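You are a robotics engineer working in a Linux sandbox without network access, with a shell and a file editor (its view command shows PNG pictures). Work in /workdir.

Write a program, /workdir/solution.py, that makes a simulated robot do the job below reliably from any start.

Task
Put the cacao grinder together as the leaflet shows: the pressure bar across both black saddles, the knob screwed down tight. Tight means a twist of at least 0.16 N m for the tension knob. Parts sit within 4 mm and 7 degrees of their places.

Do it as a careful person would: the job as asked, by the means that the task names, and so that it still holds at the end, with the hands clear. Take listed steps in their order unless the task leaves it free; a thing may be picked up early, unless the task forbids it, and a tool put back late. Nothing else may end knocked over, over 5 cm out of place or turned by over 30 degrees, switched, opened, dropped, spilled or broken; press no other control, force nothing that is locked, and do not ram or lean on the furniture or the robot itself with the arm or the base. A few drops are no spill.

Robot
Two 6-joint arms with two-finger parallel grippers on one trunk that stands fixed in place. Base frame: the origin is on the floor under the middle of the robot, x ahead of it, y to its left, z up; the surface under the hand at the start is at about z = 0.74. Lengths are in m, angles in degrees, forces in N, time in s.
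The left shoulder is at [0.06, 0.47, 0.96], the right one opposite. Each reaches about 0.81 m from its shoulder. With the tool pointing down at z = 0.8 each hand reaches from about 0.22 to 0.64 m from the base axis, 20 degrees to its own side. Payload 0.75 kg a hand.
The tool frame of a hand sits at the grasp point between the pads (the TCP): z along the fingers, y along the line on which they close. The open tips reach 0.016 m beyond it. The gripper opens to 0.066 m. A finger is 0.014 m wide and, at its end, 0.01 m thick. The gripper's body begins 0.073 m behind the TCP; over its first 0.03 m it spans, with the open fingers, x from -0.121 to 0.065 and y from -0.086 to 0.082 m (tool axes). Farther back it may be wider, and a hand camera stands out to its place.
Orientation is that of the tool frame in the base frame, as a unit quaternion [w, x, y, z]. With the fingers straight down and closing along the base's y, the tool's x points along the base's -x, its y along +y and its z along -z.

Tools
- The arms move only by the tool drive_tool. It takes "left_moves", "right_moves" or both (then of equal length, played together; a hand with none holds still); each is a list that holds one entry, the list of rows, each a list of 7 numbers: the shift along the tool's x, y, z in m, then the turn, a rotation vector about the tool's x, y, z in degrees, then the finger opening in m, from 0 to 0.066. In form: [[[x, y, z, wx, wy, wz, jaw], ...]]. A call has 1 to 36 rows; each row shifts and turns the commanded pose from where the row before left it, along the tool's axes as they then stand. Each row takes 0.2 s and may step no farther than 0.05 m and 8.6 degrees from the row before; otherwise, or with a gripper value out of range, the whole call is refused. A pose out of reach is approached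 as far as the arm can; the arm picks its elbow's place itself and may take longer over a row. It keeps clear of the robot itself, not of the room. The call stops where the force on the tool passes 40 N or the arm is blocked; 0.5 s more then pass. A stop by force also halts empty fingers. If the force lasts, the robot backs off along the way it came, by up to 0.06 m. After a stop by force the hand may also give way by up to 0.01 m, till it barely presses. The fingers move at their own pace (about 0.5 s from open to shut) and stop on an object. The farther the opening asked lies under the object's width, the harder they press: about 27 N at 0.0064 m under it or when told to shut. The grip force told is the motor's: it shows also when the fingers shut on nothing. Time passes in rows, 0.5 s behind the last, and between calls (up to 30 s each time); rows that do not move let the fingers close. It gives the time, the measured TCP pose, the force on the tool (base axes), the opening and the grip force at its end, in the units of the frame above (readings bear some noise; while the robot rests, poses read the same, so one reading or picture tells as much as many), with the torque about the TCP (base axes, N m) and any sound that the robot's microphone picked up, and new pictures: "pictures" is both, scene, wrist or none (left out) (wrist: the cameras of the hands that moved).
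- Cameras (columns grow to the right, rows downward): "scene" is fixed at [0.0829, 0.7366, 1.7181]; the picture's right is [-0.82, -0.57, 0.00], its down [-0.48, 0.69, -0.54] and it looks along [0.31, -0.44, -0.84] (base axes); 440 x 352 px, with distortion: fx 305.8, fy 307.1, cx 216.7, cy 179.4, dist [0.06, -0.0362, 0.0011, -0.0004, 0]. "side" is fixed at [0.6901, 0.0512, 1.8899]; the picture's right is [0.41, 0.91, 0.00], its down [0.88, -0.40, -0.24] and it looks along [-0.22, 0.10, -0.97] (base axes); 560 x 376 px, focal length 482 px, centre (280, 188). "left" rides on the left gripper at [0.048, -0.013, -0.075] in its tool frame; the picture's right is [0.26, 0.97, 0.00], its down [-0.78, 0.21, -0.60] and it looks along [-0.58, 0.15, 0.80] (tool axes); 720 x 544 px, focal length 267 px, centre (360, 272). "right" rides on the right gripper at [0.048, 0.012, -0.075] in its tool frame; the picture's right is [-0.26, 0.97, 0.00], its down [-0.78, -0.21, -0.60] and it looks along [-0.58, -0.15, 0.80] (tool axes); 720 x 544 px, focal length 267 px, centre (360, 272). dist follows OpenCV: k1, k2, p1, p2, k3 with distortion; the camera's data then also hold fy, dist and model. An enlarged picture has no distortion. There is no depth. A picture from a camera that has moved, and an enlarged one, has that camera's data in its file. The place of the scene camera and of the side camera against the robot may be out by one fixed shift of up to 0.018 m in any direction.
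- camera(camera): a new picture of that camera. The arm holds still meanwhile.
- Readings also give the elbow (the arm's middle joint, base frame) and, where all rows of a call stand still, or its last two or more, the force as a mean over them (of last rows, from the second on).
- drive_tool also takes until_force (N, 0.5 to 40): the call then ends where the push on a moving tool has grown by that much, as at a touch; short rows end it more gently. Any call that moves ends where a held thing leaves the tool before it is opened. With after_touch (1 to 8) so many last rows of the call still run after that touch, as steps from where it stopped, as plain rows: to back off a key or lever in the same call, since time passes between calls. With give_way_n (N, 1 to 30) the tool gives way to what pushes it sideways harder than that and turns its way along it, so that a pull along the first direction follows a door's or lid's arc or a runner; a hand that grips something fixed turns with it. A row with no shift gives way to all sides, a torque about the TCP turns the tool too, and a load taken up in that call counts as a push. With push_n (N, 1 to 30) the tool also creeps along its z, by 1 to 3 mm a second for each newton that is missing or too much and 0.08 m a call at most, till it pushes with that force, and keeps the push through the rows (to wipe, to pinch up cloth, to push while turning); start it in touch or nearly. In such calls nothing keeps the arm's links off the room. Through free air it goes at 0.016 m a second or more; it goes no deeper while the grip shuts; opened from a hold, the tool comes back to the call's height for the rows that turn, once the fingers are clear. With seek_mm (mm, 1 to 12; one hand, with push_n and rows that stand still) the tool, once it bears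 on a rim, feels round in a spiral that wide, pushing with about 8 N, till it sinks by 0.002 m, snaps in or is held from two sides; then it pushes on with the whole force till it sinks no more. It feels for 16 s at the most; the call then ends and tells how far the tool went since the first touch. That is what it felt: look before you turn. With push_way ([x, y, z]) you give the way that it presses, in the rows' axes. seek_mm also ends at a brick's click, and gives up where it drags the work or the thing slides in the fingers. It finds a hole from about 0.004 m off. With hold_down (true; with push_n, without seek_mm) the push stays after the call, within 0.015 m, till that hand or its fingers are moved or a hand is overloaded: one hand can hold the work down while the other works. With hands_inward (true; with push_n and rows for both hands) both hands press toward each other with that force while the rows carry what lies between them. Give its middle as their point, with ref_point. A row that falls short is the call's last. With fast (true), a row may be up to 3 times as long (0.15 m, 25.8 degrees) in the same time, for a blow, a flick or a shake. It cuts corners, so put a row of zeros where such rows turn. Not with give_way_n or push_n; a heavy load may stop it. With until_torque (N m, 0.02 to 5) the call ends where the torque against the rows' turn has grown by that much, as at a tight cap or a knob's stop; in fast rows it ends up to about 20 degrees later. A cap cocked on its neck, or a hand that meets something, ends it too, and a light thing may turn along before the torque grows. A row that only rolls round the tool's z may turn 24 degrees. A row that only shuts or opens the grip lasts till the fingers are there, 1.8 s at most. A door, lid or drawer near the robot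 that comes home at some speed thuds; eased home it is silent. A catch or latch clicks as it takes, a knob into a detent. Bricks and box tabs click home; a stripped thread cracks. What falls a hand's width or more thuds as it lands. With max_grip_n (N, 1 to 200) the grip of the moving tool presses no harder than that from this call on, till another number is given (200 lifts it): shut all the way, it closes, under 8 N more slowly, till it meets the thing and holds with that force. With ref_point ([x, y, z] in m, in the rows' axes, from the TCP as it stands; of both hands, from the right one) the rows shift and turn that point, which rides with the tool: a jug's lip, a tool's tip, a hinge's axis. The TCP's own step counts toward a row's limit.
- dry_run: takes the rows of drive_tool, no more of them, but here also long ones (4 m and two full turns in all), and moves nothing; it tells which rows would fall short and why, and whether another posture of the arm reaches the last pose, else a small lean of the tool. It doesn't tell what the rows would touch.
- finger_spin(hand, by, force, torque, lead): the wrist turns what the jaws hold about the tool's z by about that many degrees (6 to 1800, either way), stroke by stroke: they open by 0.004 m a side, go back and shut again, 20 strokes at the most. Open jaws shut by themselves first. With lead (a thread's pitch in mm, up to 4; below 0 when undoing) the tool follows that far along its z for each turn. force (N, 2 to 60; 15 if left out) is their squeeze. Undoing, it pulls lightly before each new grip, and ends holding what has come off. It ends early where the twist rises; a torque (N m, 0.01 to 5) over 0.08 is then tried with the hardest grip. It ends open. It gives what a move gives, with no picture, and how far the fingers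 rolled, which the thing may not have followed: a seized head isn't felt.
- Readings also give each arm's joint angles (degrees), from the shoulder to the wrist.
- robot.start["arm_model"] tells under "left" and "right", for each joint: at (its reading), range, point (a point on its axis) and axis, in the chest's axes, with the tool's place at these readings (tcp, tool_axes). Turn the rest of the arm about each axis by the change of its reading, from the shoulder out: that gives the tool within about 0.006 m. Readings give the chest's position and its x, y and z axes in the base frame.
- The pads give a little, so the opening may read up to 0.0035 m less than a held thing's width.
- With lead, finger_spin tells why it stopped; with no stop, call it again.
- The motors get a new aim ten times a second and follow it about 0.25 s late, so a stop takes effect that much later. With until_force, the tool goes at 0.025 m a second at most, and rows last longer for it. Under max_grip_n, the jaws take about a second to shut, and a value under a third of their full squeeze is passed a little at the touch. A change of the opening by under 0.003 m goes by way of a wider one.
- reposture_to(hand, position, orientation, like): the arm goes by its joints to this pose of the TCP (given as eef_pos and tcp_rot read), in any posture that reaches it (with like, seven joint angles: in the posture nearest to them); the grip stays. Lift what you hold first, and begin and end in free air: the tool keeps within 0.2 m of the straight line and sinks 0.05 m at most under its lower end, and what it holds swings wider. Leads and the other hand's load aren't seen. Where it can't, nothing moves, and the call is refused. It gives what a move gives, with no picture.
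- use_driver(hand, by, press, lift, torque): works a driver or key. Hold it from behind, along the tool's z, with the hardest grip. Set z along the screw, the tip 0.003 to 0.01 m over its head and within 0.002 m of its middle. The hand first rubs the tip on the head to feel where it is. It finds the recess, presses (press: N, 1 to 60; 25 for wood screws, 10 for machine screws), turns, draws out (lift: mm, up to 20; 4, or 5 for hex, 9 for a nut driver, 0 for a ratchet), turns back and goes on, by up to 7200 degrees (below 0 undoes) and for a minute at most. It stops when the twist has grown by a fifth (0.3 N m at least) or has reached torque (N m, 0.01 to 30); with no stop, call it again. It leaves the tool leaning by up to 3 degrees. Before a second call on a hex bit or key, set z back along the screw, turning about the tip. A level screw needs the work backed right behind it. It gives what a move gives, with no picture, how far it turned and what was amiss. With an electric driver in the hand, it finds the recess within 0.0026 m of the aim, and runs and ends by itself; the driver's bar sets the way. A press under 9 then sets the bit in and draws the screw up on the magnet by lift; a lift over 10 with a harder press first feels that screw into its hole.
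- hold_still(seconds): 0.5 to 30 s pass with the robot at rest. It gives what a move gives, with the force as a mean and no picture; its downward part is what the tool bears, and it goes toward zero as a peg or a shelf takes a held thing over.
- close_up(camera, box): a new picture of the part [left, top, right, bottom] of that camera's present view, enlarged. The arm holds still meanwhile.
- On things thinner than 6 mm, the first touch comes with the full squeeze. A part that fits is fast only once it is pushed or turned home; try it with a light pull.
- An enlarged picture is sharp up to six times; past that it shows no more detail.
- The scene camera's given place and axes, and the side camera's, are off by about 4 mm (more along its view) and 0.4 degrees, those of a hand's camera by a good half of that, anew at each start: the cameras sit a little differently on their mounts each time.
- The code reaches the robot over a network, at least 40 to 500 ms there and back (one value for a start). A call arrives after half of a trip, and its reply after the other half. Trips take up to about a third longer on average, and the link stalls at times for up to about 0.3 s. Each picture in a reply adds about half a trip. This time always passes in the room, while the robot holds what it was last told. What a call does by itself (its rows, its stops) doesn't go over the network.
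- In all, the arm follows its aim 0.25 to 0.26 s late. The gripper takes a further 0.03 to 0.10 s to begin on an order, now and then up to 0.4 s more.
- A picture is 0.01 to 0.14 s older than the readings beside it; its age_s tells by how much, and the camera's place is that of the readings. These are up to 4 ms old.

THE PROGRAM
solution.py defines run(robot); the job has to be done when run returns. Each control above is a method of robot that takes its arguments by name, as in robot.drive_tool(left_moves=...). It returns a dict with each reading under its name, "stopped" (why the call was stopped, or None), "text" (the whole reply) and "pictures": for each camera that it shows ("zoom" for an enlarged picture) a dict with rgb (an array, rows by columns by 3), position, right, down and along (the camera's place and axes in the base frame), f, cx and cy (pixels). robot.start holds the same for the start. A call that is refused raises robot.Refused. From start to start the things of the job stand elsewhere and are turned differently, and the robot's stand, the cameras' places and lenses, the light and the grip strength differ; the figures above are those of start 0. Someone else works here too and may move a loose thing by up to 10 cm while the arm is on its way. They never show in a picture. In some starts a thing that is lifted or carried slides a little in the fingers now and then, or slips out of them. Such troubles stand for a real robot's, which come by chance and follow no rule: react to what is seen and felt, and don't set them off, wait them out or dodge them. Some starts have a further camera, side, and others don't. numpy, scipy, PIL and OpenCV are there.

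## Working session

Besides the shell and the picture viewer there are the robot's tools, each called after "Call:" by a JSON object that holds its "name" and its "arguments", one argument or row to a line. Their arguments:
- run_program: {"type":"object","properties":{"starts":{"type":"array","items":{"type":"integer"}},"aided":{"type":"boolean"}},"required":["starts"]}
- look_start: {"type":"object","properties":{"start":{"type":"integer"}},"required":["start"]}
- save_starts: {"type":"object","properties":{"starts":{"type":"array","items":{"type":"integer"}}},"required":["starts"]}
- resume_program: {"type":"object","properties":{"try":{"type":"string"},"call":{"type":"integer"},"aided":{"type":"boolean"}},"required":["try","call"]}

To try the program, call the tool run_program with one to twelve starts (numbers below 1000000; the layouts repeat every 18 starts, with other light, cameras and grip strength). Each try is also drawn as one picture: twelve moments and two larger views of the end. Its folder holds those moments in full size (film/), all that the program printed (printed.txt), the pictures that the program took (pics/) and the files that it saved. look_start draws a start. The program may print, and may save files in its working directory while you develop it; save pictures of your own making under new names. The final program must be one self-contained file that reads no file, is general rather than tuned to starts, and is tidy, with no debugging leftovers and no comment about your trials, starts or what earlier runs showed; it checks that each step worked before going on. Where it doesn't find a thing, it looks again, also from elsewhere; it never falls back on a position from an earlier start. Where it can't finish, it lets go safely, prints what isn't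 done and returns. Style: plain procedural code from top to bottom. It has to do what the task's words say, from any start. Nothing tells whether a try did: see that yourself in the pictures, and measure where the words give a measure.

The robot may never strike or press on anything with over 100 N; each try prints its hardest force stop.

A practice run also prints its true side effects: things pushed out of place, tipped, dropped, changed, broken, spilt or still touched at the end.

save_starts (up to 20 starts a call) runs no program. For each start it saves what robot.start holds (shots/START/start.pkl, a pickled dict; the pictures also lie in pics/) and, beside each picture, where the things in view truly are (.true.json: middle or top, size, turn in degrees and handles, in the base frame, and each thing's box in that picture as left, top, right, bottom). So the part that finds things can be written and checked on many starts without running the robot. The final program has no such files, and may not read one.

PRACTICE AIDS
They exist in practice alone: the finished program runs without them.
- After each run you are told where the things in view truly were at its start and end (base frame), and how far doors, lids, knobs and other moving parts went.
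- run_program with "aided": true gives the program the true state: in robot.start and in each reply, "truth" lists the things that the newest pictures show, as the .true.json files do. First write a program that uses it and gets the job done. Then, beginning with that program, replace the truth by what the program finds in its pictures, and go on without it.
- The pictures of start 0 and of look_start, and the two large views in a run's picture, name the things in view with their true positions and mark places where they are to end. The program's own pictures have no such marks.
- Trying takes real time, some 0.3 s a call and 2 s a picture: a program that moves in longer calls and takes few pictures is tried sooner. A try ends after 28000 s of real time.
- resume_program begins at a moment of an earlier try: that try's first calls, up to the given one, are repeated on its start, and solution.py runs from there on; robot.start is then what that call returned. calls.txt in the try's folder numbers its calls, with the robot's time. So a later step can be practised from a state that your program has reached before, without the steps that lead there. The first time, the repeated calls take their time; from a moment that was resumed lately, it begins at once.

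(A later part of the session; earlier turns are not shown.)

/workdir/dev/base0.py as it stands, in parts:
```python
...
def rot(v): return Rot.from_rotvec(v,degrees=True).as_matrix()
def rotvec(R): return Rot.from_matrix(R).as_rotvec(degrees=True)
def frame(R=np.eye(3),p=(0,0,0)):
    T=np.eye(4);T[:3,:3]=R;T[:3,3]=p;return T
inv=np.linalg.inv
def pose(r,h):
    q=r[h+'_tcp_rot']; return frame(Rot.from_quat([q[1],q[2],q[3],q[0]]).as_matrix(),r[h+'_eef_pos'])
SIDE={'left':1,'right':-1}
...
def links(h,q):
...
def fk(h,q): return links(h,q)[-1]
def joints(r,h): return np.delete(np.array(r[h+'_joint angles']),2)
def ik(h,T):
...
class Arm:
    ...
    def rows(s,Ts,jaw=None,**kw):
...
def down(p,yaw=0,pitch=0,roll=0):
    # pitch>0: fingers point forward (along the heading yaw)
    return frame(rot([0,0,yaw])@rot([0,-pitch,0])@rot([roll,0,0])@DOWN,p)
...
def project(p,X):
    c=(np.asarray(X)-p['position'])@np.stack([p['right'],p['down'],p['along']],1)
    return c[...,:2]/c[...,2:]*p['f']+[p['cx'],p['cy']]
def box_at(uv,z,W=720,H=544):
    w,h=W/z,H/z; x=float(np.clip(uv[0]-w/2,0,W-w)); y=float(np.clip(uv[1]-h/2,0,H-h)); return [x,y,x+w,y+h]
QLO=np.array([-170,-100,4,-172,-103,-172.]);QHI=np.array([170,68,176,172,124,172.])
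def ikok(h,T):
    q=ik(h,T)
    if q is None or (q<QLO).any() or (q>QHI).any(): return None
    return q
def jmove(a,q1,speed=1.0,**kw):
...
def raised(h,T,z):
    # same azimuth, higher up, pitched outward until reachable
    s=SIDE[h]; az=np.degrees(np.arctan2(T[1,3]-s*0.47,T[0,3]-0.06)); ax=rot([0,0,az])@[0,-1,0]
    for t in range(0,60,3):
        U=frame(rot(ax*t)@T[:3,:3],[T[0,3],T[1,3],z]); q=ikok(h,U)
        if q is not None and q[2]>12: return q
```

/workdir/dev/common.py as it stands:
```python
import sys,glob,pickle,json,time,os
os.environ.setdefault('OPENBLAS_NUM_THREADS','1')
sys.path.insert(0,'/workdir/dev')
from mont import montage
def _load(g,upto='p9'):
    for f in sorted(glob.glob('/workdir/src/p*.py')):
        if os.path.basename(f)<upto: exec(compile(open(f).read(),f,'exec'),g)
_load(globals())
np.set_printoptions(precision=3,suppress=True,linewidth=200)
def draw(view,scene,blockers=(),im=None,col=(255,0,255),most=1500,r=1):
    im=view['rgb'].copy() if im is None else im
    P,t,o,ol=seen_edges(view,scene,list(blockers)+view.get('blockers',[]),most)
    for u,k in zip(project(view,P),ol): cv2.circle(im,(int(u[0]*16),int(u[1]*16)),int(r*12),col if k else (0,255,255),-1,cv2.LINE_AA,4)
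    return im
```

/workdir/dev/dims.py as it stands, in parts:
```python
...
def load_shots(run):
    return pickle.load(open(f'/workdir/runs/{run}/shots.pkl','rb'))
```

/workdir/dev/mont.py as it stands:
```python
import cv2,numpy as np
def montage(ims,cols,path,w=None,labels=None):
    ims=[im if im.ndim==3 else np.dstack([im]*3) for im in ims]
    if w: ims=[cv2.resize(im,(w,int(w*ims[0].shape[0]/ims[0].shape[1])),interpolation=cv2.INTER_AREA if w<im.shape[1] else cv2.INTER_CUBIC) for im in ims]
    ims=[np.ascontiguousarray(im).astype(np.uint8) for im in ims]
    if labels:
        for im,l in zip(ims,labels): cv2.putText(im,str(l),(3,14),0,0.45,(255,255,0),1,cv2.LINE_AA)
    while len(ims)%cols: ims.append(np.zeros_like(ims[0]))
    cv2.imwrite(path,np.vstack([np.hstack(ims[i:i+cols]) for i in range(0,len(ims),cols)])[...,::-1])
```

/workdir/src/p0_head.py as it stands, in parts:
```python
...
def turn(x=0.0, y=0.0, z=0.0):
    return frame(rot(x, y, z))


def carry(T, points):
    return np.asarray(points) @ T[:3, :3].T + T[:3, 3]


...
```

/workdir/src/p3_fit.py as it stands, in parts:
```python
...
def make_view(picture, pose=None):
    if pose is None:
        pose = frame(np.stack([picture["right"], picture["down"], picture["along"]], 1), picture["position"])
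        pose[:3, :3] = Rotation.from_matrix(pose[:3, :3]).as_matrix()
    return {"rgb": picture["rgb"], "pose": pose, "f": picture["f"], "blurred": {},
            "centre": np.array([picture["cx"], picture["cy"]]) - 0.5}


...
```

```bash
cd /workdir/dev; cat > t2.py <<'E'
from m_cradle import *
import base0 as b0
from scipy.optimize import least_squares
S=load_shots('005_start2'); ids,poses,p=pickle.load(open('/tmp/cr2.pkl','rb'))
T0=frame(rot(z=-90),[0.551,0,0.754])
d0=pickle.load(open('/workdir/shots/2/start.pkl','rb'))
L=pickle.load(open('/workdir/runs/005_start2/log.pkl','rb'))
def gtorque(h,q):
    A,B,C,D,E,F=b0.links(h,q); s=b0.SIDE[h]
    ms=[(0.8,carry(B,[0.02,0,0.2]),1),(0.32,carry(C,[0.1,0,0]),2),(0.41,carry(D,[0.05,0,0]),3),(0.12,carry(E,[0.045,0,0]),4),(0.62,carry(F,[-0.012,0,-0.11]),5)]
    ax=[(A,-s*UP),(B,B[:3,1]),(C,C[:3,1]),(D,-s*D[:3,0]),(E,E[:3,1]),(E,-s*F[:3,2])]
    return np.array([sum(np.cross(c-T[:3,3],-9.81*m*UP)@a for m,c,k in ms if k>=j) for j,(T,a) in enumerate(ax)])
for h in('left','right'):
    D=[]
    mount=inv(b0.pose(d0,h))@make_view(d0['pictures'][h])['pose']
    for k,(i,T) in enumerate(zip(ids,poses)):
        if S[i][1]!=h or k in(12,19): continue
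        r=S[i][3]; C=make_view(S[i][4])['pose']; q=b0.joints(r,h)
        qr=b0.ik(h,C@inv(mount))
        if qr is not None and q[2]>25: q=qr
        j=[n for n,(c,rr) in enumerate(L[h]) if rr['t']==r['t']][0]
        qc=b0.ik(h,L[h][j][0]); qp=b0.ik(h,L[h][j-1][0])
        D.append((q,inv(C)@T,gtorque(h,q),np.sign(qc-qp),inv(b0.fk(h,q))@C))
    for name,use in [('off',[1,0,0,0,0]),('off+flex',[1,1,0,0,0]),('off+flex+mount',[1,1,0,1,0]),('off+flex+dir+mount',[1,1,1,1,0]),('off+flex+sign+mount',[1,1,0,1,1])]:
        def res(x,raw=False):
            out=[]
            for q,O,tau,dr,mt in D:
                qq=q+x[:6]+use[1]*x[6:12]*tau+use[2]*x[12:18]*dr+use[4]*x[28:34]*np.tanh(tau/0.02)
                W=b0.fk(h,qq)@mt@frame(rot(*x[21:24]*use[3]),x[18:21]*MM*use[3])@O
                Tt=frame(rot(z=x[27]),x[24:27]*MM)
                E=inv(T0@Tt)@W
                out.append(np.r_[E[:3,3]/MM/0.3,rotvec(E)/0.1])
            if raw: return np.array(out)*np.r_[[.3]*3,[.1]*3]
            return np.r_[np.ravel(out),x[:6]/3,x[6:12]/1,x[12:18]/0.5,x[18:21]/2.5,x[21:24]/0.25,x[24:27]/0.4,x[27]/0.3,x[28:34]/0.5]
        x=least_squares(res,np.zeros(34)).x
        print(h,name,'rms',np.sqrt((res(x,True)**2).mean(0)).round(2),'off',x[:6].round(2),'flex',x[6:12].round(2),'dir',x[12:18].round(2),'mount',x[18:24].round(2),'sg',x[28:].round(2))
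    print(np.array([d[2] for d in D]).round(2)[:4])
E
python3 t2.py
```

```text
left off rms [0.67 1.57 0.38 0.1  0.16 0.1 ] off [ 1.14 -0.03  0.37 -2.62 -2.03  0.3 ] flex [-0. -0.  0.  0. -0.  0.] dir [-0.  0.  0.  0. -0. -0.] mount [ 0. -0. -0.  0. -0. -0.] sg [0. 0. 0. 0. 0. 0.]
left off+flex rms [0.49 1.1  0.41 0.2  0.13 0.04] off [ 1.12 -0.43 -0.39 -2.5  -1.73  0.19] flex [ 0.    0.04  0.17  1.06  0.23 -0.43] dir [ 0.  0.  0. -0.  0.  0.] mount [ 0. -0. -0.  0.  0. -0.] sg [0. 0. 0. 0. 0. 0.]
left off+flex+mount rms [0.27 0.34 0.22 0.06 0.07 0.05] off [ 1.3  -0.33 -0.2  -2.79 -1.7   0.94] flex [ 0.    0.03  0.11  0.61 -0.17 -0.12] dir [-0. -0. -0.  0.  0.  0.] mount [ 1.29 -0.24 -1.29 -0.06  0.1   0.05] sg [0. 0. 0. 0. 0. 0.]
left off+flex+dir+mount rms [0.24 0.3  0.18 0.06 0.08 0.04] off [ 1.32 -0.39 -0.05 -2.83 -1.87  1.05] flex [-0.    0.01  0.13  0.69  0.16  0.19] dir [ 0.   -0.    0.   -0.    0.06 -0.02] mount [ 1.27 -0.44 -0.96 -0.08  0.11  0.05] sg [0. 0. 0. 0. 0. 0.]
left off+flex+sign+mount rms [0.27 0.33 0.22 0.06 0.07 0.05] off [ 1.3  -0.33 -0.25 -2.78 -1.64  0.93] flex [ 0.    0.03  0.12  0.75 -0.18 -0.02] dir [-0. -0. -0.  0.  0. -0.] mount [ 1.3  -0.26 -1.26 -0.06  0.1   0.05] sg [ 0.   -0.01 -0.01 -0.03 -0.05 -0.02]
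[[ 0.    8.2   3.83 -0.11  0.36  0.  ]
 [ 0.    9.07  3.64  0.04  0.29 -0.01]
 [ 0.    8.11  3.71 -0.23  0.22 -0.02]
 [ 0.    8.48  3.61 -0.39  0.09 -0.03]]
right off rms [0.77 1.33 0.79 0.18 0.2  0.07] off [ 1.01 -0.47  0.47 -2.01 -0.8   2.94] flex [ 0. -0.  0.  0. -0.  0.] dir [-0. -0.  0.  0.  0.  0.] mount [ 0.  0.  0. -0. -0.  0.] sg [0. 0. 0. 0. 0. 0.]
right off+flex rms [0.65 1.19 0.7  0.16 0.17 0.1 ] off [ 1.04 -0.92 -1.97 -2.05 -0.29  3.  ] flex [-0.    0.03  0.75 -0.23 -2.71 -0.74] dir [-0.  0. -0. -0.  0. -0.] mount [ 0. -0.  0.  0.  0. -0.] sg [0. 0. 0. 0. 0. 0.]
right off+flex+mount rms [0.11 0.07 0.16 0.03 0.05 0.03] off [ 0.84 -0.02 -0.29 -1.86 -0.67  2.08] flex [ 0.    0.    0.06  0.17 -0.18 -0.3 ] dir [-0.  0.  0. -0.  0.  0.] mount [ 1.72  1.93 -1.99 -0.03  0.16  0.12] sg [0. 0. 0. 0. 0. 0.]
right off+flex+dir+mount rms [0.1  0.06 0.13 0.03 0.05 0.03] off [ 0.83 -0.13 -0.18 -1.85 -0.68  2.06] flex [-0.    0.01  0.04  0.18 -0.2  -0.29] dir [-0.   -0.01 -0.01 -0.   -0.   -0.  ] mount [ 1.69  1.94 -1.99 -0.03  0.16  0.12] sg [0. 0. 0. 0. 0. 0.]
right off+flex+sign+mount rms [0.1  0.07 0.16 0.03 0.05 0.03] off [ 0.84 -0.02 -0.3  -1.86 -0.65  2.08] flex [-0.    0.    0.06  0.22 -0.17 -0.03] dir [-0. -0.  0. -0.  0. -0.] mount [ 1.72  1.92 -1.97 -0.03  0.16  0.12] sg [ 0.   -0.   -0.01 -0.01 -0.02 -0.02]
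[[ 0.    8.46  3.8   0.04  0.32 -0.02]
 [ 0.    8.38  3.72  0.25  0.25  0.02]
 [ 0.    9.14  3.64  0.11  0.24  0.02]
 [ 0.    9.19  3.57  0.28  0.15  0.02]]
```

```bash
cd /workdir/dev; cat > t3.py <<'E'
from common import *
import base0 as b0
from scipy.optimize import least_squares
D=[]
for run in('005_start2','005_start12','004_start0'):
    L=pickle.load(open(f'/workdir/runs/{run}/log.pkl','rb'))
    for h in L:
        for c,r in L[h]: D.append((h,b0.joints(r,h),b0.pose(r,h),r['chest position']))
def fk(h,q,x):
    s=b0.SIDE[h]
    return frame(rot(z=-s*q[0]),[0.06+x[0],s*(0.47+x[1]),0.96+x[2]])@turn(y=q[1])@frame(rot(y=q[2]-90),[0.06+x[3],0,0.3+x[4]])@frame(rot(x=-s*q[3]),[0.3+x[5],0,0])@turn(y=q[4])@turn(x=-s*q[5])@frame(rot(y=90),[0.2+x[6],0,0])
res=lambda x:np.array([(fk(h,q,x*MM)[:3,3]-T[:3,3])*1000 for h,q,T,c in D])
x=least_squares(lambda x:res(x).ravel(),np.zeros(7)).x; print(x,res(x).std(0),res(x*0).std(0),res(x*0).mean(0))
print(np.array([rotvec(inv(fk(h,q,x*MM))@T) for h,q,T,c in D]).std(0), np.std([c for *_,c in D],0)*1000)
E
python3 t3.py
cd /workdir; cat > solution.py <<'E'
import sys; sys.path.insert(0,'/workdir/dev')
from base0 import *
def run(robot):
    a=Arm(robot,'left'); a.q=ik('left',a.cmd); out=[]
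    jmove(Arm2(robot),ik('right',down([0.35,-0.5,1.03],20)))
    for P in ([0.42,0.2,1.06],[0.52,0.17,1.03]):
        q0=ik('left',down(P,-30,5)); jmove(a,q0)
        for j,amp in ((0,0.6),(1,2.4),(2,1.8),(3,1.2),(4,1.2),(5,1.2)):
            for f in (1,0.5,0.25,0,-0.25,-0.5,-0.75,-1,-0.5,-0.25,0,0.25,0.5,0.75,1,0):
                q=q0.copy(); q[j]+=amp*f; jmove(a,q); out.append((j,q,{k:v for k,v in a.r.items() if k not in('pictures','text')}))
    pickle.dump(out,open('fr.pkl','wb'))
def Arm2(robot):
    a=Arm(robot,'right'); a.q=ik('right',a.cmd); return a
E
```

```text
[ 0.0035  0.0234  0.0073 -0.4152  0.0523  0.0102 -0.2346] [0.2392 0.2474 0.3217] [0.271  0.335  0.3523] [ 0.253   0.0267 -0.4257]
[0.0587 0.058  0.0739] [0.0706 0.0796 0.0663]
```

Call:
{"name": "run_program", "arguments": {
  "starts": [3]
}}

```text
start 3: the program ran to its end; ended at 167 s after 195 calls; force stops 0; side effects: none; picture: runs/006_start3/film.png
truly, at the start (base frame, m): grinder base middle [0.462, 0.16, 0.858], turned -90.0 degrees; grinder drum middle [0.483, 0.395, 0.79], turned -90.0 degrees; thrust ring middle [0.327, 0.181, 0.758], turned 104.0 degrees; runner cradle middle [0.498, -0.055, 0.783], turned -90.0 degrees; stone runner middle [0.392, 0.552, 0.78], turned -6.0 degrees; runner saddle middle [0.385, -0.216, 0.773], turned 39.0 degrees; drum scraper middle [0.579, -0.222, 0.759], turned -27.0 degrees; spring seat middle [0.61, 0.184, 0.752], turned 122.0 degrees; stone runner middle [0.281, 0.324, 0.78], turned 160.0 degrees; runner saddle middle [0.622, -0.118, 0.759], turned 78.0 degrees; drum scraper middle [0.617, 0.044, 0.779], turned 57.0 degrees; spring seat middle [0.372, -0.148, 0.758], turned -39.0 degrees; pressure bar middle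 [0.296, 0.076, 0.759], turned 105.0 degrees; pressure spring middle [0.469, 0.516, 0.764], turned 144.0 degrees; tension knob middle [0.359, -0.03, 0.766], turned 63.0 degrees; green cutting board middle [0.423, 0.16, 0.747], turned -90.0 degrees
truly, at the end (base frame, m): grinder base middle [0.462, 0.16, 0.858], turned -90.0 degrees; grinder drum middle [0.483, 0.395, 0.79], turned -90.0 degrees; thrust ring middle [0.327, 0.181, 0.758], turned 104.0 degrees; runner cradle middle [0.498, -0.055, 0.783], turned -90.0 degrees; stone runner middle [0.392, 0.552, 0.78], turned -6.0 degrees; runner saddle middle [0.385, -0.216, 0.773], turned 39.0 degrees; drum scraper middle [0.579, -0.222, 0.759], turned -27.0 degrees; spring seat middle [0.61, 0.184, 0.752], turned 122.0 degrees; stone runner middle [0.281, 0.324, 0.78], turned 160.0 degrees; runner saddle middle [0.622, -0.118, 0.759], turned 78.0 degrees; drum scraper middle [0.617, 0.044, 0.779], turned 57.0 degrees; spring seat middle [0.372, -0.148, 0.758], turned -39.0 degrees; pressure bar middle [0.296, 0.076, 0.759], turned 105.0 degrees; pressure spring middle [0.469, 0.516, 0.764], turned 144.0 degrees; tension knob middle [0.359, -0.03, 0.766], turned 63.0 degrees; green cutting board middle [0.423, 0.16, 0.747], turned -90.0 degrees
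```

```bash
cd /workdir/dev; cat > t4.py <<'E'
from common import *
import base0 as b0
O=pickle.load(open('/workdir/runs/006_start3/fr.pkl','rb'))
def refine(r):
    q=b0.joints(r,'left'); T=b0.pose(r,'left'); F=b0.fk('left',q)
    J=np.stack([np.r_[(b0.fk('left',q+d)[:3,3]-F[:3,3])/0.01,F[:3,:3]@rotvec(inv(F)@b0.fk('left',q+d))/0.01] for d in np.eye(6)*0.01],1)
    e=np.r_[T[:3,3]-F[:3,3],F[:3,:3]@rotvec(inv(F)@T)]; w=np.r_[[1/0.1e-3]*3,[1/0.04]*3]
    return q+np.linalg.lstsq(np.vstack([J*w[:,None],np.eye(6)/0.035]),np.r_[e*w,np.zeros(6)],rcond=None)[0]
np.set_printoptions(precision=2,linewidth=250)
for k in range(0,len(O),16):
    B=O[k:k+16]; j=B[0][0]; q0=B[3][1]; Q=np.array([refine(r) for _,_,r in B])
    if k%96==0: print('q0',q0)
    print(j,'cmd ',np.array([q[j]-q0[j] for _,q,r in B])); print('  read',Q[:,j]-q0[j],'others ptp',np.ptp(Q,axis=0))
E
python3 t4.py
```

```text
q0 [37.15 14.69 70.7  -0.62 89.65  7.12]
0 cmd  [ 0.6   0.3   0.15  0.   -0.15 -0.3  -0.45 -0.6  -0.3  -0.15  0.    0.15  0.3   0.45  0.6   0.  ]
  read [ 0.35  0.33  0.17  0.   -0.33 -0.63 -0.63 -0.63 -0.63 -0.42 -0.26 -0.15  0.05  0.33  0.33  0.11] others ptp [0.98 0.55 0.71 0.32 0.42 0.6 ]
1 cmd  [ 2.4  1.2  0.6  0.  -0.6 -1.2 -1.8 -2.4 -1.2 -0.6  0.   0.6  1.2  1.8  2.4  0. ]
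  read [ 1.45  1.49  1.48  1.49  0.99  0.04 -0.27 -0.88 -0.97 -1.   -0.71 -0.01  0.56  0.91  1.38  1.38] others ptp [0.14 2.49 0.22 0.18 0.21 0.06]
2 cmd  [ 1.8   0.9   0.45  0.   -0.45 -0.9  -1.35 -1.8  -0.9  -0.45  0.    0.45  0.9   1.35  1.8   0.  ]
  read [ 1.37  0.97  0.88  0.47 -0.31 -0.43 -0.79 -1.41 -1.28 -0.9  -0.42 -0.    0.66  1.    1.57  0.93] others ptp [0.08 0.3  2.99 0.14 0.36 0.05]
3 cmd  [ 1.2  0.6  0.3  0.  -0.3 -0.6 -0.9 -1.2 -0.6 -0.3  0.   0.3  0.6  0.9  1.2  0. ]
  read [ 1.2   1.15  0.59  0.53 -0.09 -0.09 -0.6  -0.67 -0.59 -0.36  0.23  0.23  0.44  1.01  1.4   0.55] others ptp [0.12 0.2  0.37 2.07 0.34 0.14]
4 cmd  [ 1.2  0.6  0.3  0.  -0.3 -0.6 -0.9 -1.2 -0.6 -0.3  0.   0.3  0.6  0.9  1.2  0. ]
  read [ 1.12  0.63  0.6  -0.   -0.06 -0.65 -0.65 -0.65 -0.64 -0.51  0.03  0.33  0.49  0.51  1.02  0.32] others ptp [0.1  0.18 0.14 0.05 1.78 0.35]
5 cmd  [ 1.2  0.6  0.3  0.  -0.3 -0.6 -0.9 -1.2 -0.6 -0.3  0.   0.3  0.6  0.9  1.2  0. ]
  read [ 0.51  0.51  0.18  0.12 -0.21 -0.59 -0.8  -1.29 -0.98 -0.81 -0.28  0.11  0.11  0.5   0.7  -0.21] others ptp [0.04 0.1  0.11 0.24 0.37 2.  ]
q0 [ 33.21  41.7   31.87  -0.29 101.44   3.14]
0 cmd  [ 0.6   0.3   0.15  0.   -0.15 -0.3  -0.45 -0.6  -0.3  -0.15  0.    0.15  0.3   0.45  0.6   0.  ]
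  read [ 0.37  0.3   0.12 -0.   -0.1  -0.35 -0.42 -0.5  -0.51 -0.39 -0.26 -0.11  0.01  0.18  0.32  0.02] others ptp [0.88 0.45 1.6  0.11 0.83 0.33]
1 cmd  [ 2.4  1.2  0.6  0.  -0.6 -1.2 -1.8 -2.4 -1.2 -0.6  0.   0.6  1.2  1.8  2.4  0. ]
  read [2.62 3.34 3.11 3.   3.04 1.77 0.49 0.6  0.32 0.29 0.2  0.28 0.92 1.43 2.05 2.48] others ptp [0.14 3.14 3.18 0.12 1.97 0.1 ]
2 cmd  [ 1.8   0.9   0.45  0.   -0.45 -0.9  -1.35 -1.8  -0.9  -0.45  0.    0.45  0.9   1.35  1.8   0.  ]
  read [ 0.62  0.24  0.1  -0.25 -0.79 -1.58 -2.2  -2.48 -2.2  -2.01 -1.78 -1.11 -0.39 -0.39 -0.22 -0.83] others ptp [0.08 0.65 3.1  0.21 0.57 0.09]
3 cmd  [ 1.2  0.6  0.3  0.  -0.3 -0.6 -0.9 -1.2 -0.6 -0.3  0.   0.3  0.6  0.9  1.2  0. ]
  read [ 1.23  1.01  1.    0.59  0.19  0.19 -0.25 -0.7  -0.36 -0.31 -0.16  0.48  0.68  1.1   1.3   0.87] others ptp [0.09 0.44 1.31 2.   1.   0.35]
4 cmd  [ 1.2  0.6  0.3  0.  -0.3 -0.6 -0.9 -1.2 -0.6 -0.3  0.   0.3  0.6  0.9  1.2  0. ]
  read [ 1.44  1.39  1.27  1.27  0.97  0.14 -0.15 -0.18 -0.15 -0.22  0.27  1.35  1.13  1.23  1.21  1.07] others ptp [0.06 0.46 1.22 0.31 1.66 0.05]
5 cmd  [ 1.2  0.6  0.3  0.  -0.3 -0.6 -0.9 -1.2 -0.6 -0.3  0.   0.3  0.6  0.9  1.2  0. ]
  read [ 0.77  0.6   0.45  0.2  -0.18 -0.52 -0.83 -1.11 -0.83 -0.83 -0.52 -0.24  0.18  0.47  0.57  0.07] others ptp [0.06 0.51 1.16 0.34 0.83 1.88]
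```

```bash
cd /workdir/dev; cat >> t4.py <<'E'
print()
for k in list(range(0,32))+list(range(96,112)):
    j,q,r=O[k]; C=b0.fk('left',q); T=b0.pose(r,'left'); A=rot(z=-q[0])
    print(j,r['t'],'dq',np.round(q-refine(r),2),'dp',(C[:3,3]-T[:3,3])@A*1000,'F',np.array(r['left_wrist_force'])@A)
E
python3 t4.py | tail -48 | cut -c1-130
```

```text
0 5.2 dq [ 0.25 -1.45  0.51 -0.23 -0.14  0.03] dp [-3.43 -1.2   8.7 ] F [17.03  0.54  5.8 ]
0 6.1 dq [-0.03 -1.39  0.32 -0.19 -0.02  0.1 ] dp [-3.26  0.93  9.2 ] F [13.22 -1.47  2.6 ]
0 6.9 dq [-0.02 -1.41  0.33 -0.2  -0.01  0.23] dp [-3.43  0.86  9.3 ] F [15.5  -0.38  5.7 ]
0 7.7 dq [-0.   -1.38  0.33 -0.19 -0.03  0.29] dp [-3.26  0.66  9.1 ] F [15.28 -0.97  5.6 ]
0 8.5 dq [ 0.18 -1.38  0.25 -0.43  0.    0.34] dp [-3.08  0.11  9.5 ] F [17.36  0.06  6.8 ]
0 9.4 dq [ 0.33 -1.22  0.01 -0.51  0.05  0.41] dp [-2.31 -0.74  9.5 ] F [18.26 -0.19  6.2 ]
0 10.2 dq [ 0.18 -1.21 -0.01 -0.51  0.04  0.42] dp [-2.11  0.34  9.5 ] F [17.18 -0.29  6.1 ]
0 11.1 dq [ 0.03 -1.21  0.03 -0.33  0.07  0.21] dp [-2.42  0.93  9.3 ] F [ 6.96  0.18 -1.2 ]
0 11.9 dq [ 0.33 -1.1  -0.16 -0.36  0.28  0.21] dp [-2.39 -1.3   9.4 ] F [18.   -0.01  6.1 ]
0 12.7 dq [ 0.27 -1.08 -0.2  -0.33  0.21  0.11] dp [-1.88 -0.99  9.5 ] F [ 7.42 -0.04 -0.8 ]
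0 13.6 dq [ 0.26 -1.03 -0.2  -0.22  0.06  0.09] dp [-1.31 -1.25  9.2 ] F [ 0.16  0.62 -5.4 ]
0 14.4 dq [ 0.3  -1.   -0.2  -0.23  0.1   0.15] dp [-1.33 -1.57  9.  ] F [ 4.88  0.2  -2.1 ]
0 15.2 dq [ 0.25 -0.99 -0.19 -0.24  0.09  0.11] dp [-1.32 -1.11  8.9 ] F [ 3.51  0.68 -1.5 ]
0 16.0 dq [ 0.12 -0.97 -0.15 -0.22  0.09 -0.18] dp [-1.53 -0.19  8.4 ] F [ 5.99  1.08 -0.9 ]
0 16.9 dq [ 0.27 -0.9  -0.19 -0.41  0.04  0.1 ] dp [-1.07 -0.65  8.1 ] F [9.92 0.09 1.8 ]
0 17.7 dq [-0.11 -0.91 -0.2  -0.35  0.04  0.08] dp [-1.07  2.07  8.2 ] F [ 6.18 -0.21 -0.3 ]
1 18.5 dq [ 0.02  0.95 -0.11 -0.3   0.17  0.09] dp [ 1.13  0.87 -6.93] F [-2.6   0.29  1.5 ]
1 19.4 dq [ 0.03 -0.29 -0.17 -0.32  0.17  0.15] dp [-0.53  0.85  3.15] F [ 9.04 -0.68  3.6 ]
1 20.2 dq [ 0.13 -0.88 -0.19 -0.4   0.13  0.14] dp [-1.28  0.39  7.88] F [ 2.76 -0.17 -2.9 ]
1 21.0 dq [ 0.13 -1.49 -0.18 -0.3   0.05  0.14] dp [-2.06  0.07 12.7 ] F [ 3.42  0.96 -4.5 ]
1 21.8 dq [ 0.1  -1.59 -0.16 -0.34 -0.04  0.13] dp [-2.15  0.43 13.31] F [ 0.62  0.34 -5.7 ]
1 22.7 dq [ 0.13 -1.24 -0.18 -0.22 -0.04  0.14] dp [-1.65 -0.22 10.7 ] F [11.34  0.43  1.6 ]
1 23.6 dq [ 0.15 -1.53 -0.18 -0.27 -0.04  0.15] dp [-2.26 -0.29 12.99] F [ 4.66  0.14 -3.3 ]
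1 24.4 dq [ 0.13 -1.52 -0.2  -0.27 -0.03  0.14] dp [-2.3  -0.03 12.96] F [ 3.46 -0.26 -4.  ]
1 25.3 dq [ 0.13 -0.23 -0.11 -0.32  0.08  0.14] dp [-0.39  0.11  2.4 ] F [-4.9  -0.32 -4.4 ]
1 26.1 dq [ 0.1   0.4  -0.1  -0.25  0.1   0.13] dp [ 0.73  0.11 -2.49] F [-1.   0.5  2.7]
1 26.9 dq [ 0.14  0.71 -0.06 -0.31  0.08  0.15] dp [ 1.14 -0.01 -5.3 ] F [-7.   -1.03 -0.9 ]
1 27.8 dq [ 0.14  0.61  0.01 -0.33  0.03  0.15] dp [ 0.88  0.02 -4.92] F [-9.58 -0.61 -3.8 ]
1 28.6 dq [ 0.1   0.64  0.01 -0.27  0.04  0.13] dp [ 0.87  0.15 -5.15] F [-9.41  1.15 -3.6 ]
1 29.4 dq [ 0.11  0.89  0.01 -0.23  0.03  0.13] dp [ 1.2  -0.05 -7.18] F [-2.84 -0.39  2.4 ]
1 30.3 dq [ 0.13  1.02  0.03 -0.23  0.07  0.14] dp [ 1.19 -0.21 -8.23] F [ 1.8  -0.39  4.3 ]
1 31.1 dq [ 0.15 -1.38 -0.06 -0.28  0.17  0.15] dp [-2.68 -0.27 11.1 ] F [ 3.74 -0.3  -3.  ]
0 86.6 dq [ 0.23 -0.37  1.88 -0.38 -0.88 -0.1 ] dp [-1.08 -0.84 -6.3 ] F [ 7.93 -0.34  6.8 ]
0 87.4 dq [ 0.   -0.29  1.2  -0.4  -0.5   0.03] dp [-1.    1.37 -3.4 ] F [ 2.44 -0.42  2.8 ]
0 88.2 dq [ 0.03 -0.27  1.15 -0.36 -0.49  0.23] dp [-0.73  0.95 -3.3 ] F [ 4.16 -0.5   4.9 ]
0 89.1 dq [ 0.   -0.19  0.87 -0.36 -0.26  0.13] dp [-1.04  1.23 -2.7 ] F [10.65 -0.56  7.2 ]
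0 89.9 dq [-0.05 -0.12  0.35 -0.36 -0.09  0.16] dp [-0.52  1.69 -0.7 ] F [12.78 -0.39  6.2 ]
0 90.7 dq [ 0.05 -0.11  0.29 -0.36 -0.05  0.22] dp [-0.66  0.78 -0.5 ] F [13.   -0.76  7.5 ]
0 91.5 dq [-0.03 -0.37  0.79 -0.36 -0.35  0.09] dp [-0.81  1.52 -0.6 ] F [-14.85  -0.4   -6.5 ]
0 92.5 dq [-0.1  -0.56  1.42 -0.37 -0.82  0.07] dp [-0.65  2.35 -1.9 ] F [-22.37  -0.66  -9.5 ]
0 93.3 dq [ 0.21 -0.38  1.17 -0.35 -0.66  0.08] dp [-0.41 -0.72 -2.4 ] F [-1.7   1.16  0.5 ]
0 94.1 dq [ 0.24 -0.39  1.16 -0.35 -0.66  0.02] dp [-0.31 -1.03 -2.2 ] F [-5.22 -0.05 -0.3 ]
0 95.0 dq [ 0.26 -0.4   1.18 -0.35 -0.66  0.13] dp [-0.57 -1.33 -2.2 ] F [-6.16 -0.09 -0.2 ]
0 95.8 dq [ 0.26 -0.4   1.17 -0.36 -0.67  0.11] dp [-0.47 -1.27 -2.2 ] F [-4.3 -0.2 -1.1]
0 96.7 dq [ 0.29 -0.43  1.16 -0.36 -0.65  0.11] dp [-0.57 -1.46 -1.9 ] F [-3.74  1.12 -1.  ]
0 97.5 dq [ 0.27 -0.52  1.37 -0.29 -0.75  0.04] dp [-0.72 -1.57 -2.  ] F [-14.28   0.34  -6.1 ]
0 98.3 dq [ 0.28 -0.45  1.3  -0.3  -0.76  0.09] dp [-0.44 -1.62 -2.4 ] F [-10.65   0.45  -2.6 ]
0 99.2 dq [-0.02 -0.5   1.37 -0.31 -0.77  0.17] dp [-0.65  1.36 -2.3 ] F [-11.18  -0.27  -3.1 ]
```

```bash
cd /workdir
cat > solution.py <<'E'
import sys; sys.path.insert(0,'/workdir/dev')
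from base0 import *
def run(robot):
    A={h:Arm(robot,h) for h in SIDE}
    for h in A: A[h].q=ik(h,A[h].cmd)
    L,R=A['left'],A['right']
    shots=[]
    def snap(a,X,zs,name,r=None):
        p=robot.camera(camera=a.h)['pictures'][a.h]; r=r or a.r; shots.append((name,a.h,1,r,p))
        for z in zs:
            shots.append((name,a.h,z,r,robot.close_up(camera=a.h,box=box_at(project(p,X),z))['pictures']['zoom']))
    jmove(R,ik('right',down([0.36,-0.2,1.1],70,80)))
    for yaw in(0,45,90,-90,-135,-180):
        T=down([0.38,0.08,1.04],yaw-20); q=ik('left',T); q[5]=(q[5]+20)%360-20 if yaw<-100 and q[5]<0 else q[5]
        q=np.clip(q,QLO,QHI); jmove(L,q); snap(R,[0.38,0.08,1.12],[2.2],'hand',L.r)
    jmove(L,ik('left',down([0.38,0.08,1.1],-60,70))); snap(R,[0.38,0.08,1.1],[2.2],'hand',L.r)
    jmove(R,ik('right',down([0.33,-0.3,1.06],30,0)))
    jmove(L,ik('left',down([0.36,0.3,1.06],-20,0)))
    for j in(0.066,0.04,0.02,0.0):
        L.rows([L.cmd]*3,jaw=j); snap(L,L.cmd[:3,3],[2.5],'jaw')
        R.rows([R.cmd]*3,jaw=j); snap(R,R.cmd[:3,3],[2.5],'jaw')
    L.rows([L.cmd]*3,jaw=0.066)
    th={t['name']:np.array(t['centre']) for t in robot.start['truth']}
    B=th['grinder base']; D=th['grinder drum']
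    def view(X,name,opts,z):
        for yaw,pit,d in opts:
            T=down(X,yaw,pit); T[:3,3]-=T[:3,2]*d+T[:3,0]*0.03; q=ikok('left',T)
            if q is None: print('no',name,yaw,pit); continue
            jmove(L,raised('left',L.cmd,1.06)); jmove(L,raised('left',T,1.06)); jmove(L,q); snap(L,X,z,name)
    view(B,'base',[(-20,15,0.2),(-60,25,0.2),(10,35,0.22),(-30,45,0.22),(-90,30,0.22),(40,20,0.2)],[1.8])
    view(B+[0,0,0.07],'shaft',[(-20,15,0.1),(-60,30,0.1),(10,45,0.12),(-30,60,0.12)],[3])
    view(D,'drum',[(10,10,0.16),(50,25,0.18),(-20,40,0.2),(0,25,0.16)],[1.7])
    view(th['tension knob'],'knob',[(-50,10,0.1),(-90,20,0.11),(-20,0,0.1),(-70,40,0.14)],[5])
    jmove(L,raised('left',L.cmd,1.06))
    pickle.dump([(n,h,z,{k:v for k,v in r.items() if k!='pictures'},p) for n,h,z,r,p in shots],open('shots.pkl','wb'))
E
```

```text
(no output)
```

Call:
{"name": "run_program", "arguments": {
  "starts": [8],
  "aided": true
}}

```text
start 8: the program ran to its end; ended at 140 s after 140 calls; force stops 0; side effects: none; picture: runs/007_start8/film.png
truly, at the start (base frame, m): grinder base middle [0.515, 0.321, 0.858], turned -92.0 degrees; grinder drum middle [0.57, 0.638, 0.79], turned -96.0 degrees; thrust ring middle [0.583, 0.493, 0.758], turned 163.0 degrees; runner cradle middle [0.543, 0.105, 0.783], turned -92.0 degrees; stone runner middle [0.323, 0.633, 0.78], turned -76.0 degrees; runner saddle middle [0.286, 0.002, 0.773], turned 96.0 degrees; drum scraper middle [0.384, -0.028, 0.759], turned 102.0 degrees; spring seat middle [0.309, 0.379, 0.758], turned 39.0 degrees; stone runner middle [0.415, 0.737, 0.78], turned -97.0 degrees; runner saddle middle [0.467, -0.168, 0.759], turned 167.0 degrees; drum scraper middle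 [0.62, -0.062, 0.759], turned -163.0 degrees; spring seat middle [0.311, 0.496, 0.758], turned 58.0 degrees; pressure bar middle [0.352, 0.082, 0.759], turned 112.0 degrees; pressure spring middle [0.372, 0.296, 0.764], turned -19.0 degrees; tension knob middle [0.327, 0.203, 0.766], turned -126.0 degrees; scraper holder middle [0.549, -0.04, 0.774], turned -92.0 degrees
truly, at the end (base frame, m): grinder base middle [0.515, 0.321, 0.858], turned -92.0 degrees; grinder drum middle [0.57, 0.638, 0.79], turned -96.0 degrees; thrust ring middle [0.583, 0.493, 0.758], turned 163.0 degrees; runner cradle middle [0.543, 0.105, 0.783], turned -92.0 degrees; stone runner middle [0.323, 0.633, 0.78], turned -76.0 degrees; runner saddle middle [0.286, 0.002, 0.773], turned 96.0 degrees; drum scraper middle [0.384, -0.028, 0.759], turned 102.0 degrees; spring seat middle [0.309, 0.379, 0.758], turned 39.0 degrees; stone runner middle [0.415, 0.737, 0.78], turned -97.0 degrees; runner saddle middle [0.467, -0.168, 0.759], turned 167.0 degrees; drum scraper middle [0.62, -0.062, 0.759], turned -163.0 degrees; spring seat middle [0.311, 0.496, 0.758], turned 58.0 degrees; pressure bar middle [0.352, 0.082, 0.759], turned 112.0 degrees; pressure spring middle [0.372, 0.296, 0.764], turned -19.0 degrees; tension knob middle [0.327, 0.203, 0.766], turned -126.0 degrees; green cutting board middle [0.475, 0.323, 0.747], turned -92.0 degrees
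```

```bash
cd /workdir/dev; cat > t5.py <<'E'
from dims import *
S=load_shots('007_start8')
print([(i,s[0],s[1][0],s[2]) for i,s in enumerate(S) if s[2]>1])
ids=[1,3,5,7,9,13]
montage([(255*(S[i][4]['rgb']/255)**0.6).astype(np.uint8) for i in ids],3,'/workdir/pics/a.png',w=600,labels=ids)
E
python3 t5.py
```

```text
[(1, 'hand', 'r', 2.2), (3, 'hand', 'r', 2.2), (5, 'hand', 'r', 2.2), (7, 'hand', 'r', 2.2), (9, 'hand', 'r', 2.2), (11, 'hand', 'r', 2.2), (13, 'hand', 'r', 2.2), (15, 'jaw', 'l', 2.5), (17, 'jaw', 'r', 2.5), (19, 'jaw', 'l', 2.5), (21, 'jaw', 'r', 2.5), (23, 'jaw', 'l', 2.5), (25, 'jaw', 'r', 2.5), (27, 'jaw', 'l', 2.5), (29, 'jaw', 'r', 2.5), (31, 'base', 'l', 1.8), (33, 'base', 'l', 1.8), (35, 'base', 'l', 1.8), (37, 'base', 'l', 1.8), (39, 'base', 'l', 1.8), (41, 'base', 'l', 1.8), (43, 'shaft', 'l', 3), (45, 'shaft', 'l', 3), (47, 'shaft', 'l', 3), (49, 'shaft', 'l', 3), (51, 'drum', 'l', 1.7), (53, 'drum', 'l', 1.7), (55, 'drum', 'l', 1.7), (57, 'drum', 'l', 1.7), (59, 'knob', 'l', 5), (61, 'knob', 'l', 5), (63, 'knob', 'l', 5), (65, 'knob', 'l', 5)]
```

View /workdir/pics/a.png

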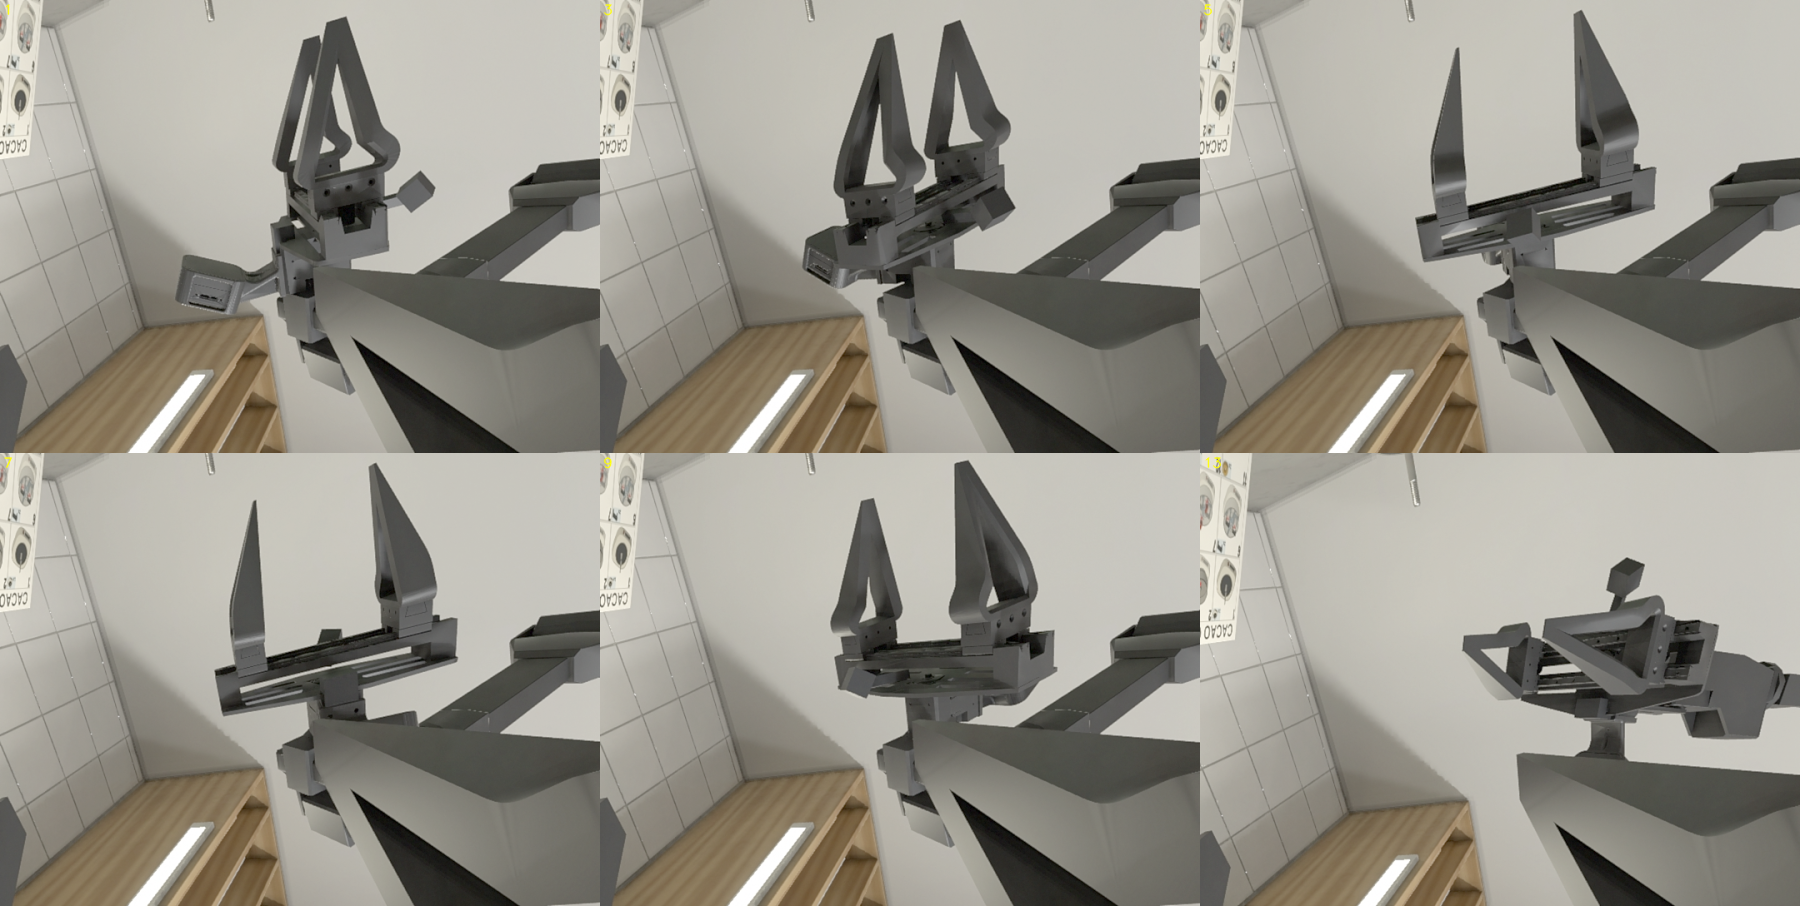

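```bash
cd /workdir/dev; cat > t5.py <<'E'
from dims import *
S=load_shots('007_start8')
print([(S[i][3][S[i][1]+'_gripper_width']) for i in range(15,30,2)])
ids=[14,15,23,27]
g=lambda i,p=0.6:(255*(S[i][4]['rgb']/255)**p).astype(np.uint8)
montage([g(i) for i in ids],4,'/workdir/pics/a.png',w=440,labels=ids)
ids=[31,35,37,43,47,49,51,55,59,61,63,65]
montage([g(i,0.8) for i in ids],4,'/workdir/pics/b.png',w=440,labels=ids)
E
python3 t5.py
```

```text
[0.066, 0.0659, 0.0401, 0.0402, 0.0197, 0.0199, 0.0, 0.0]
```

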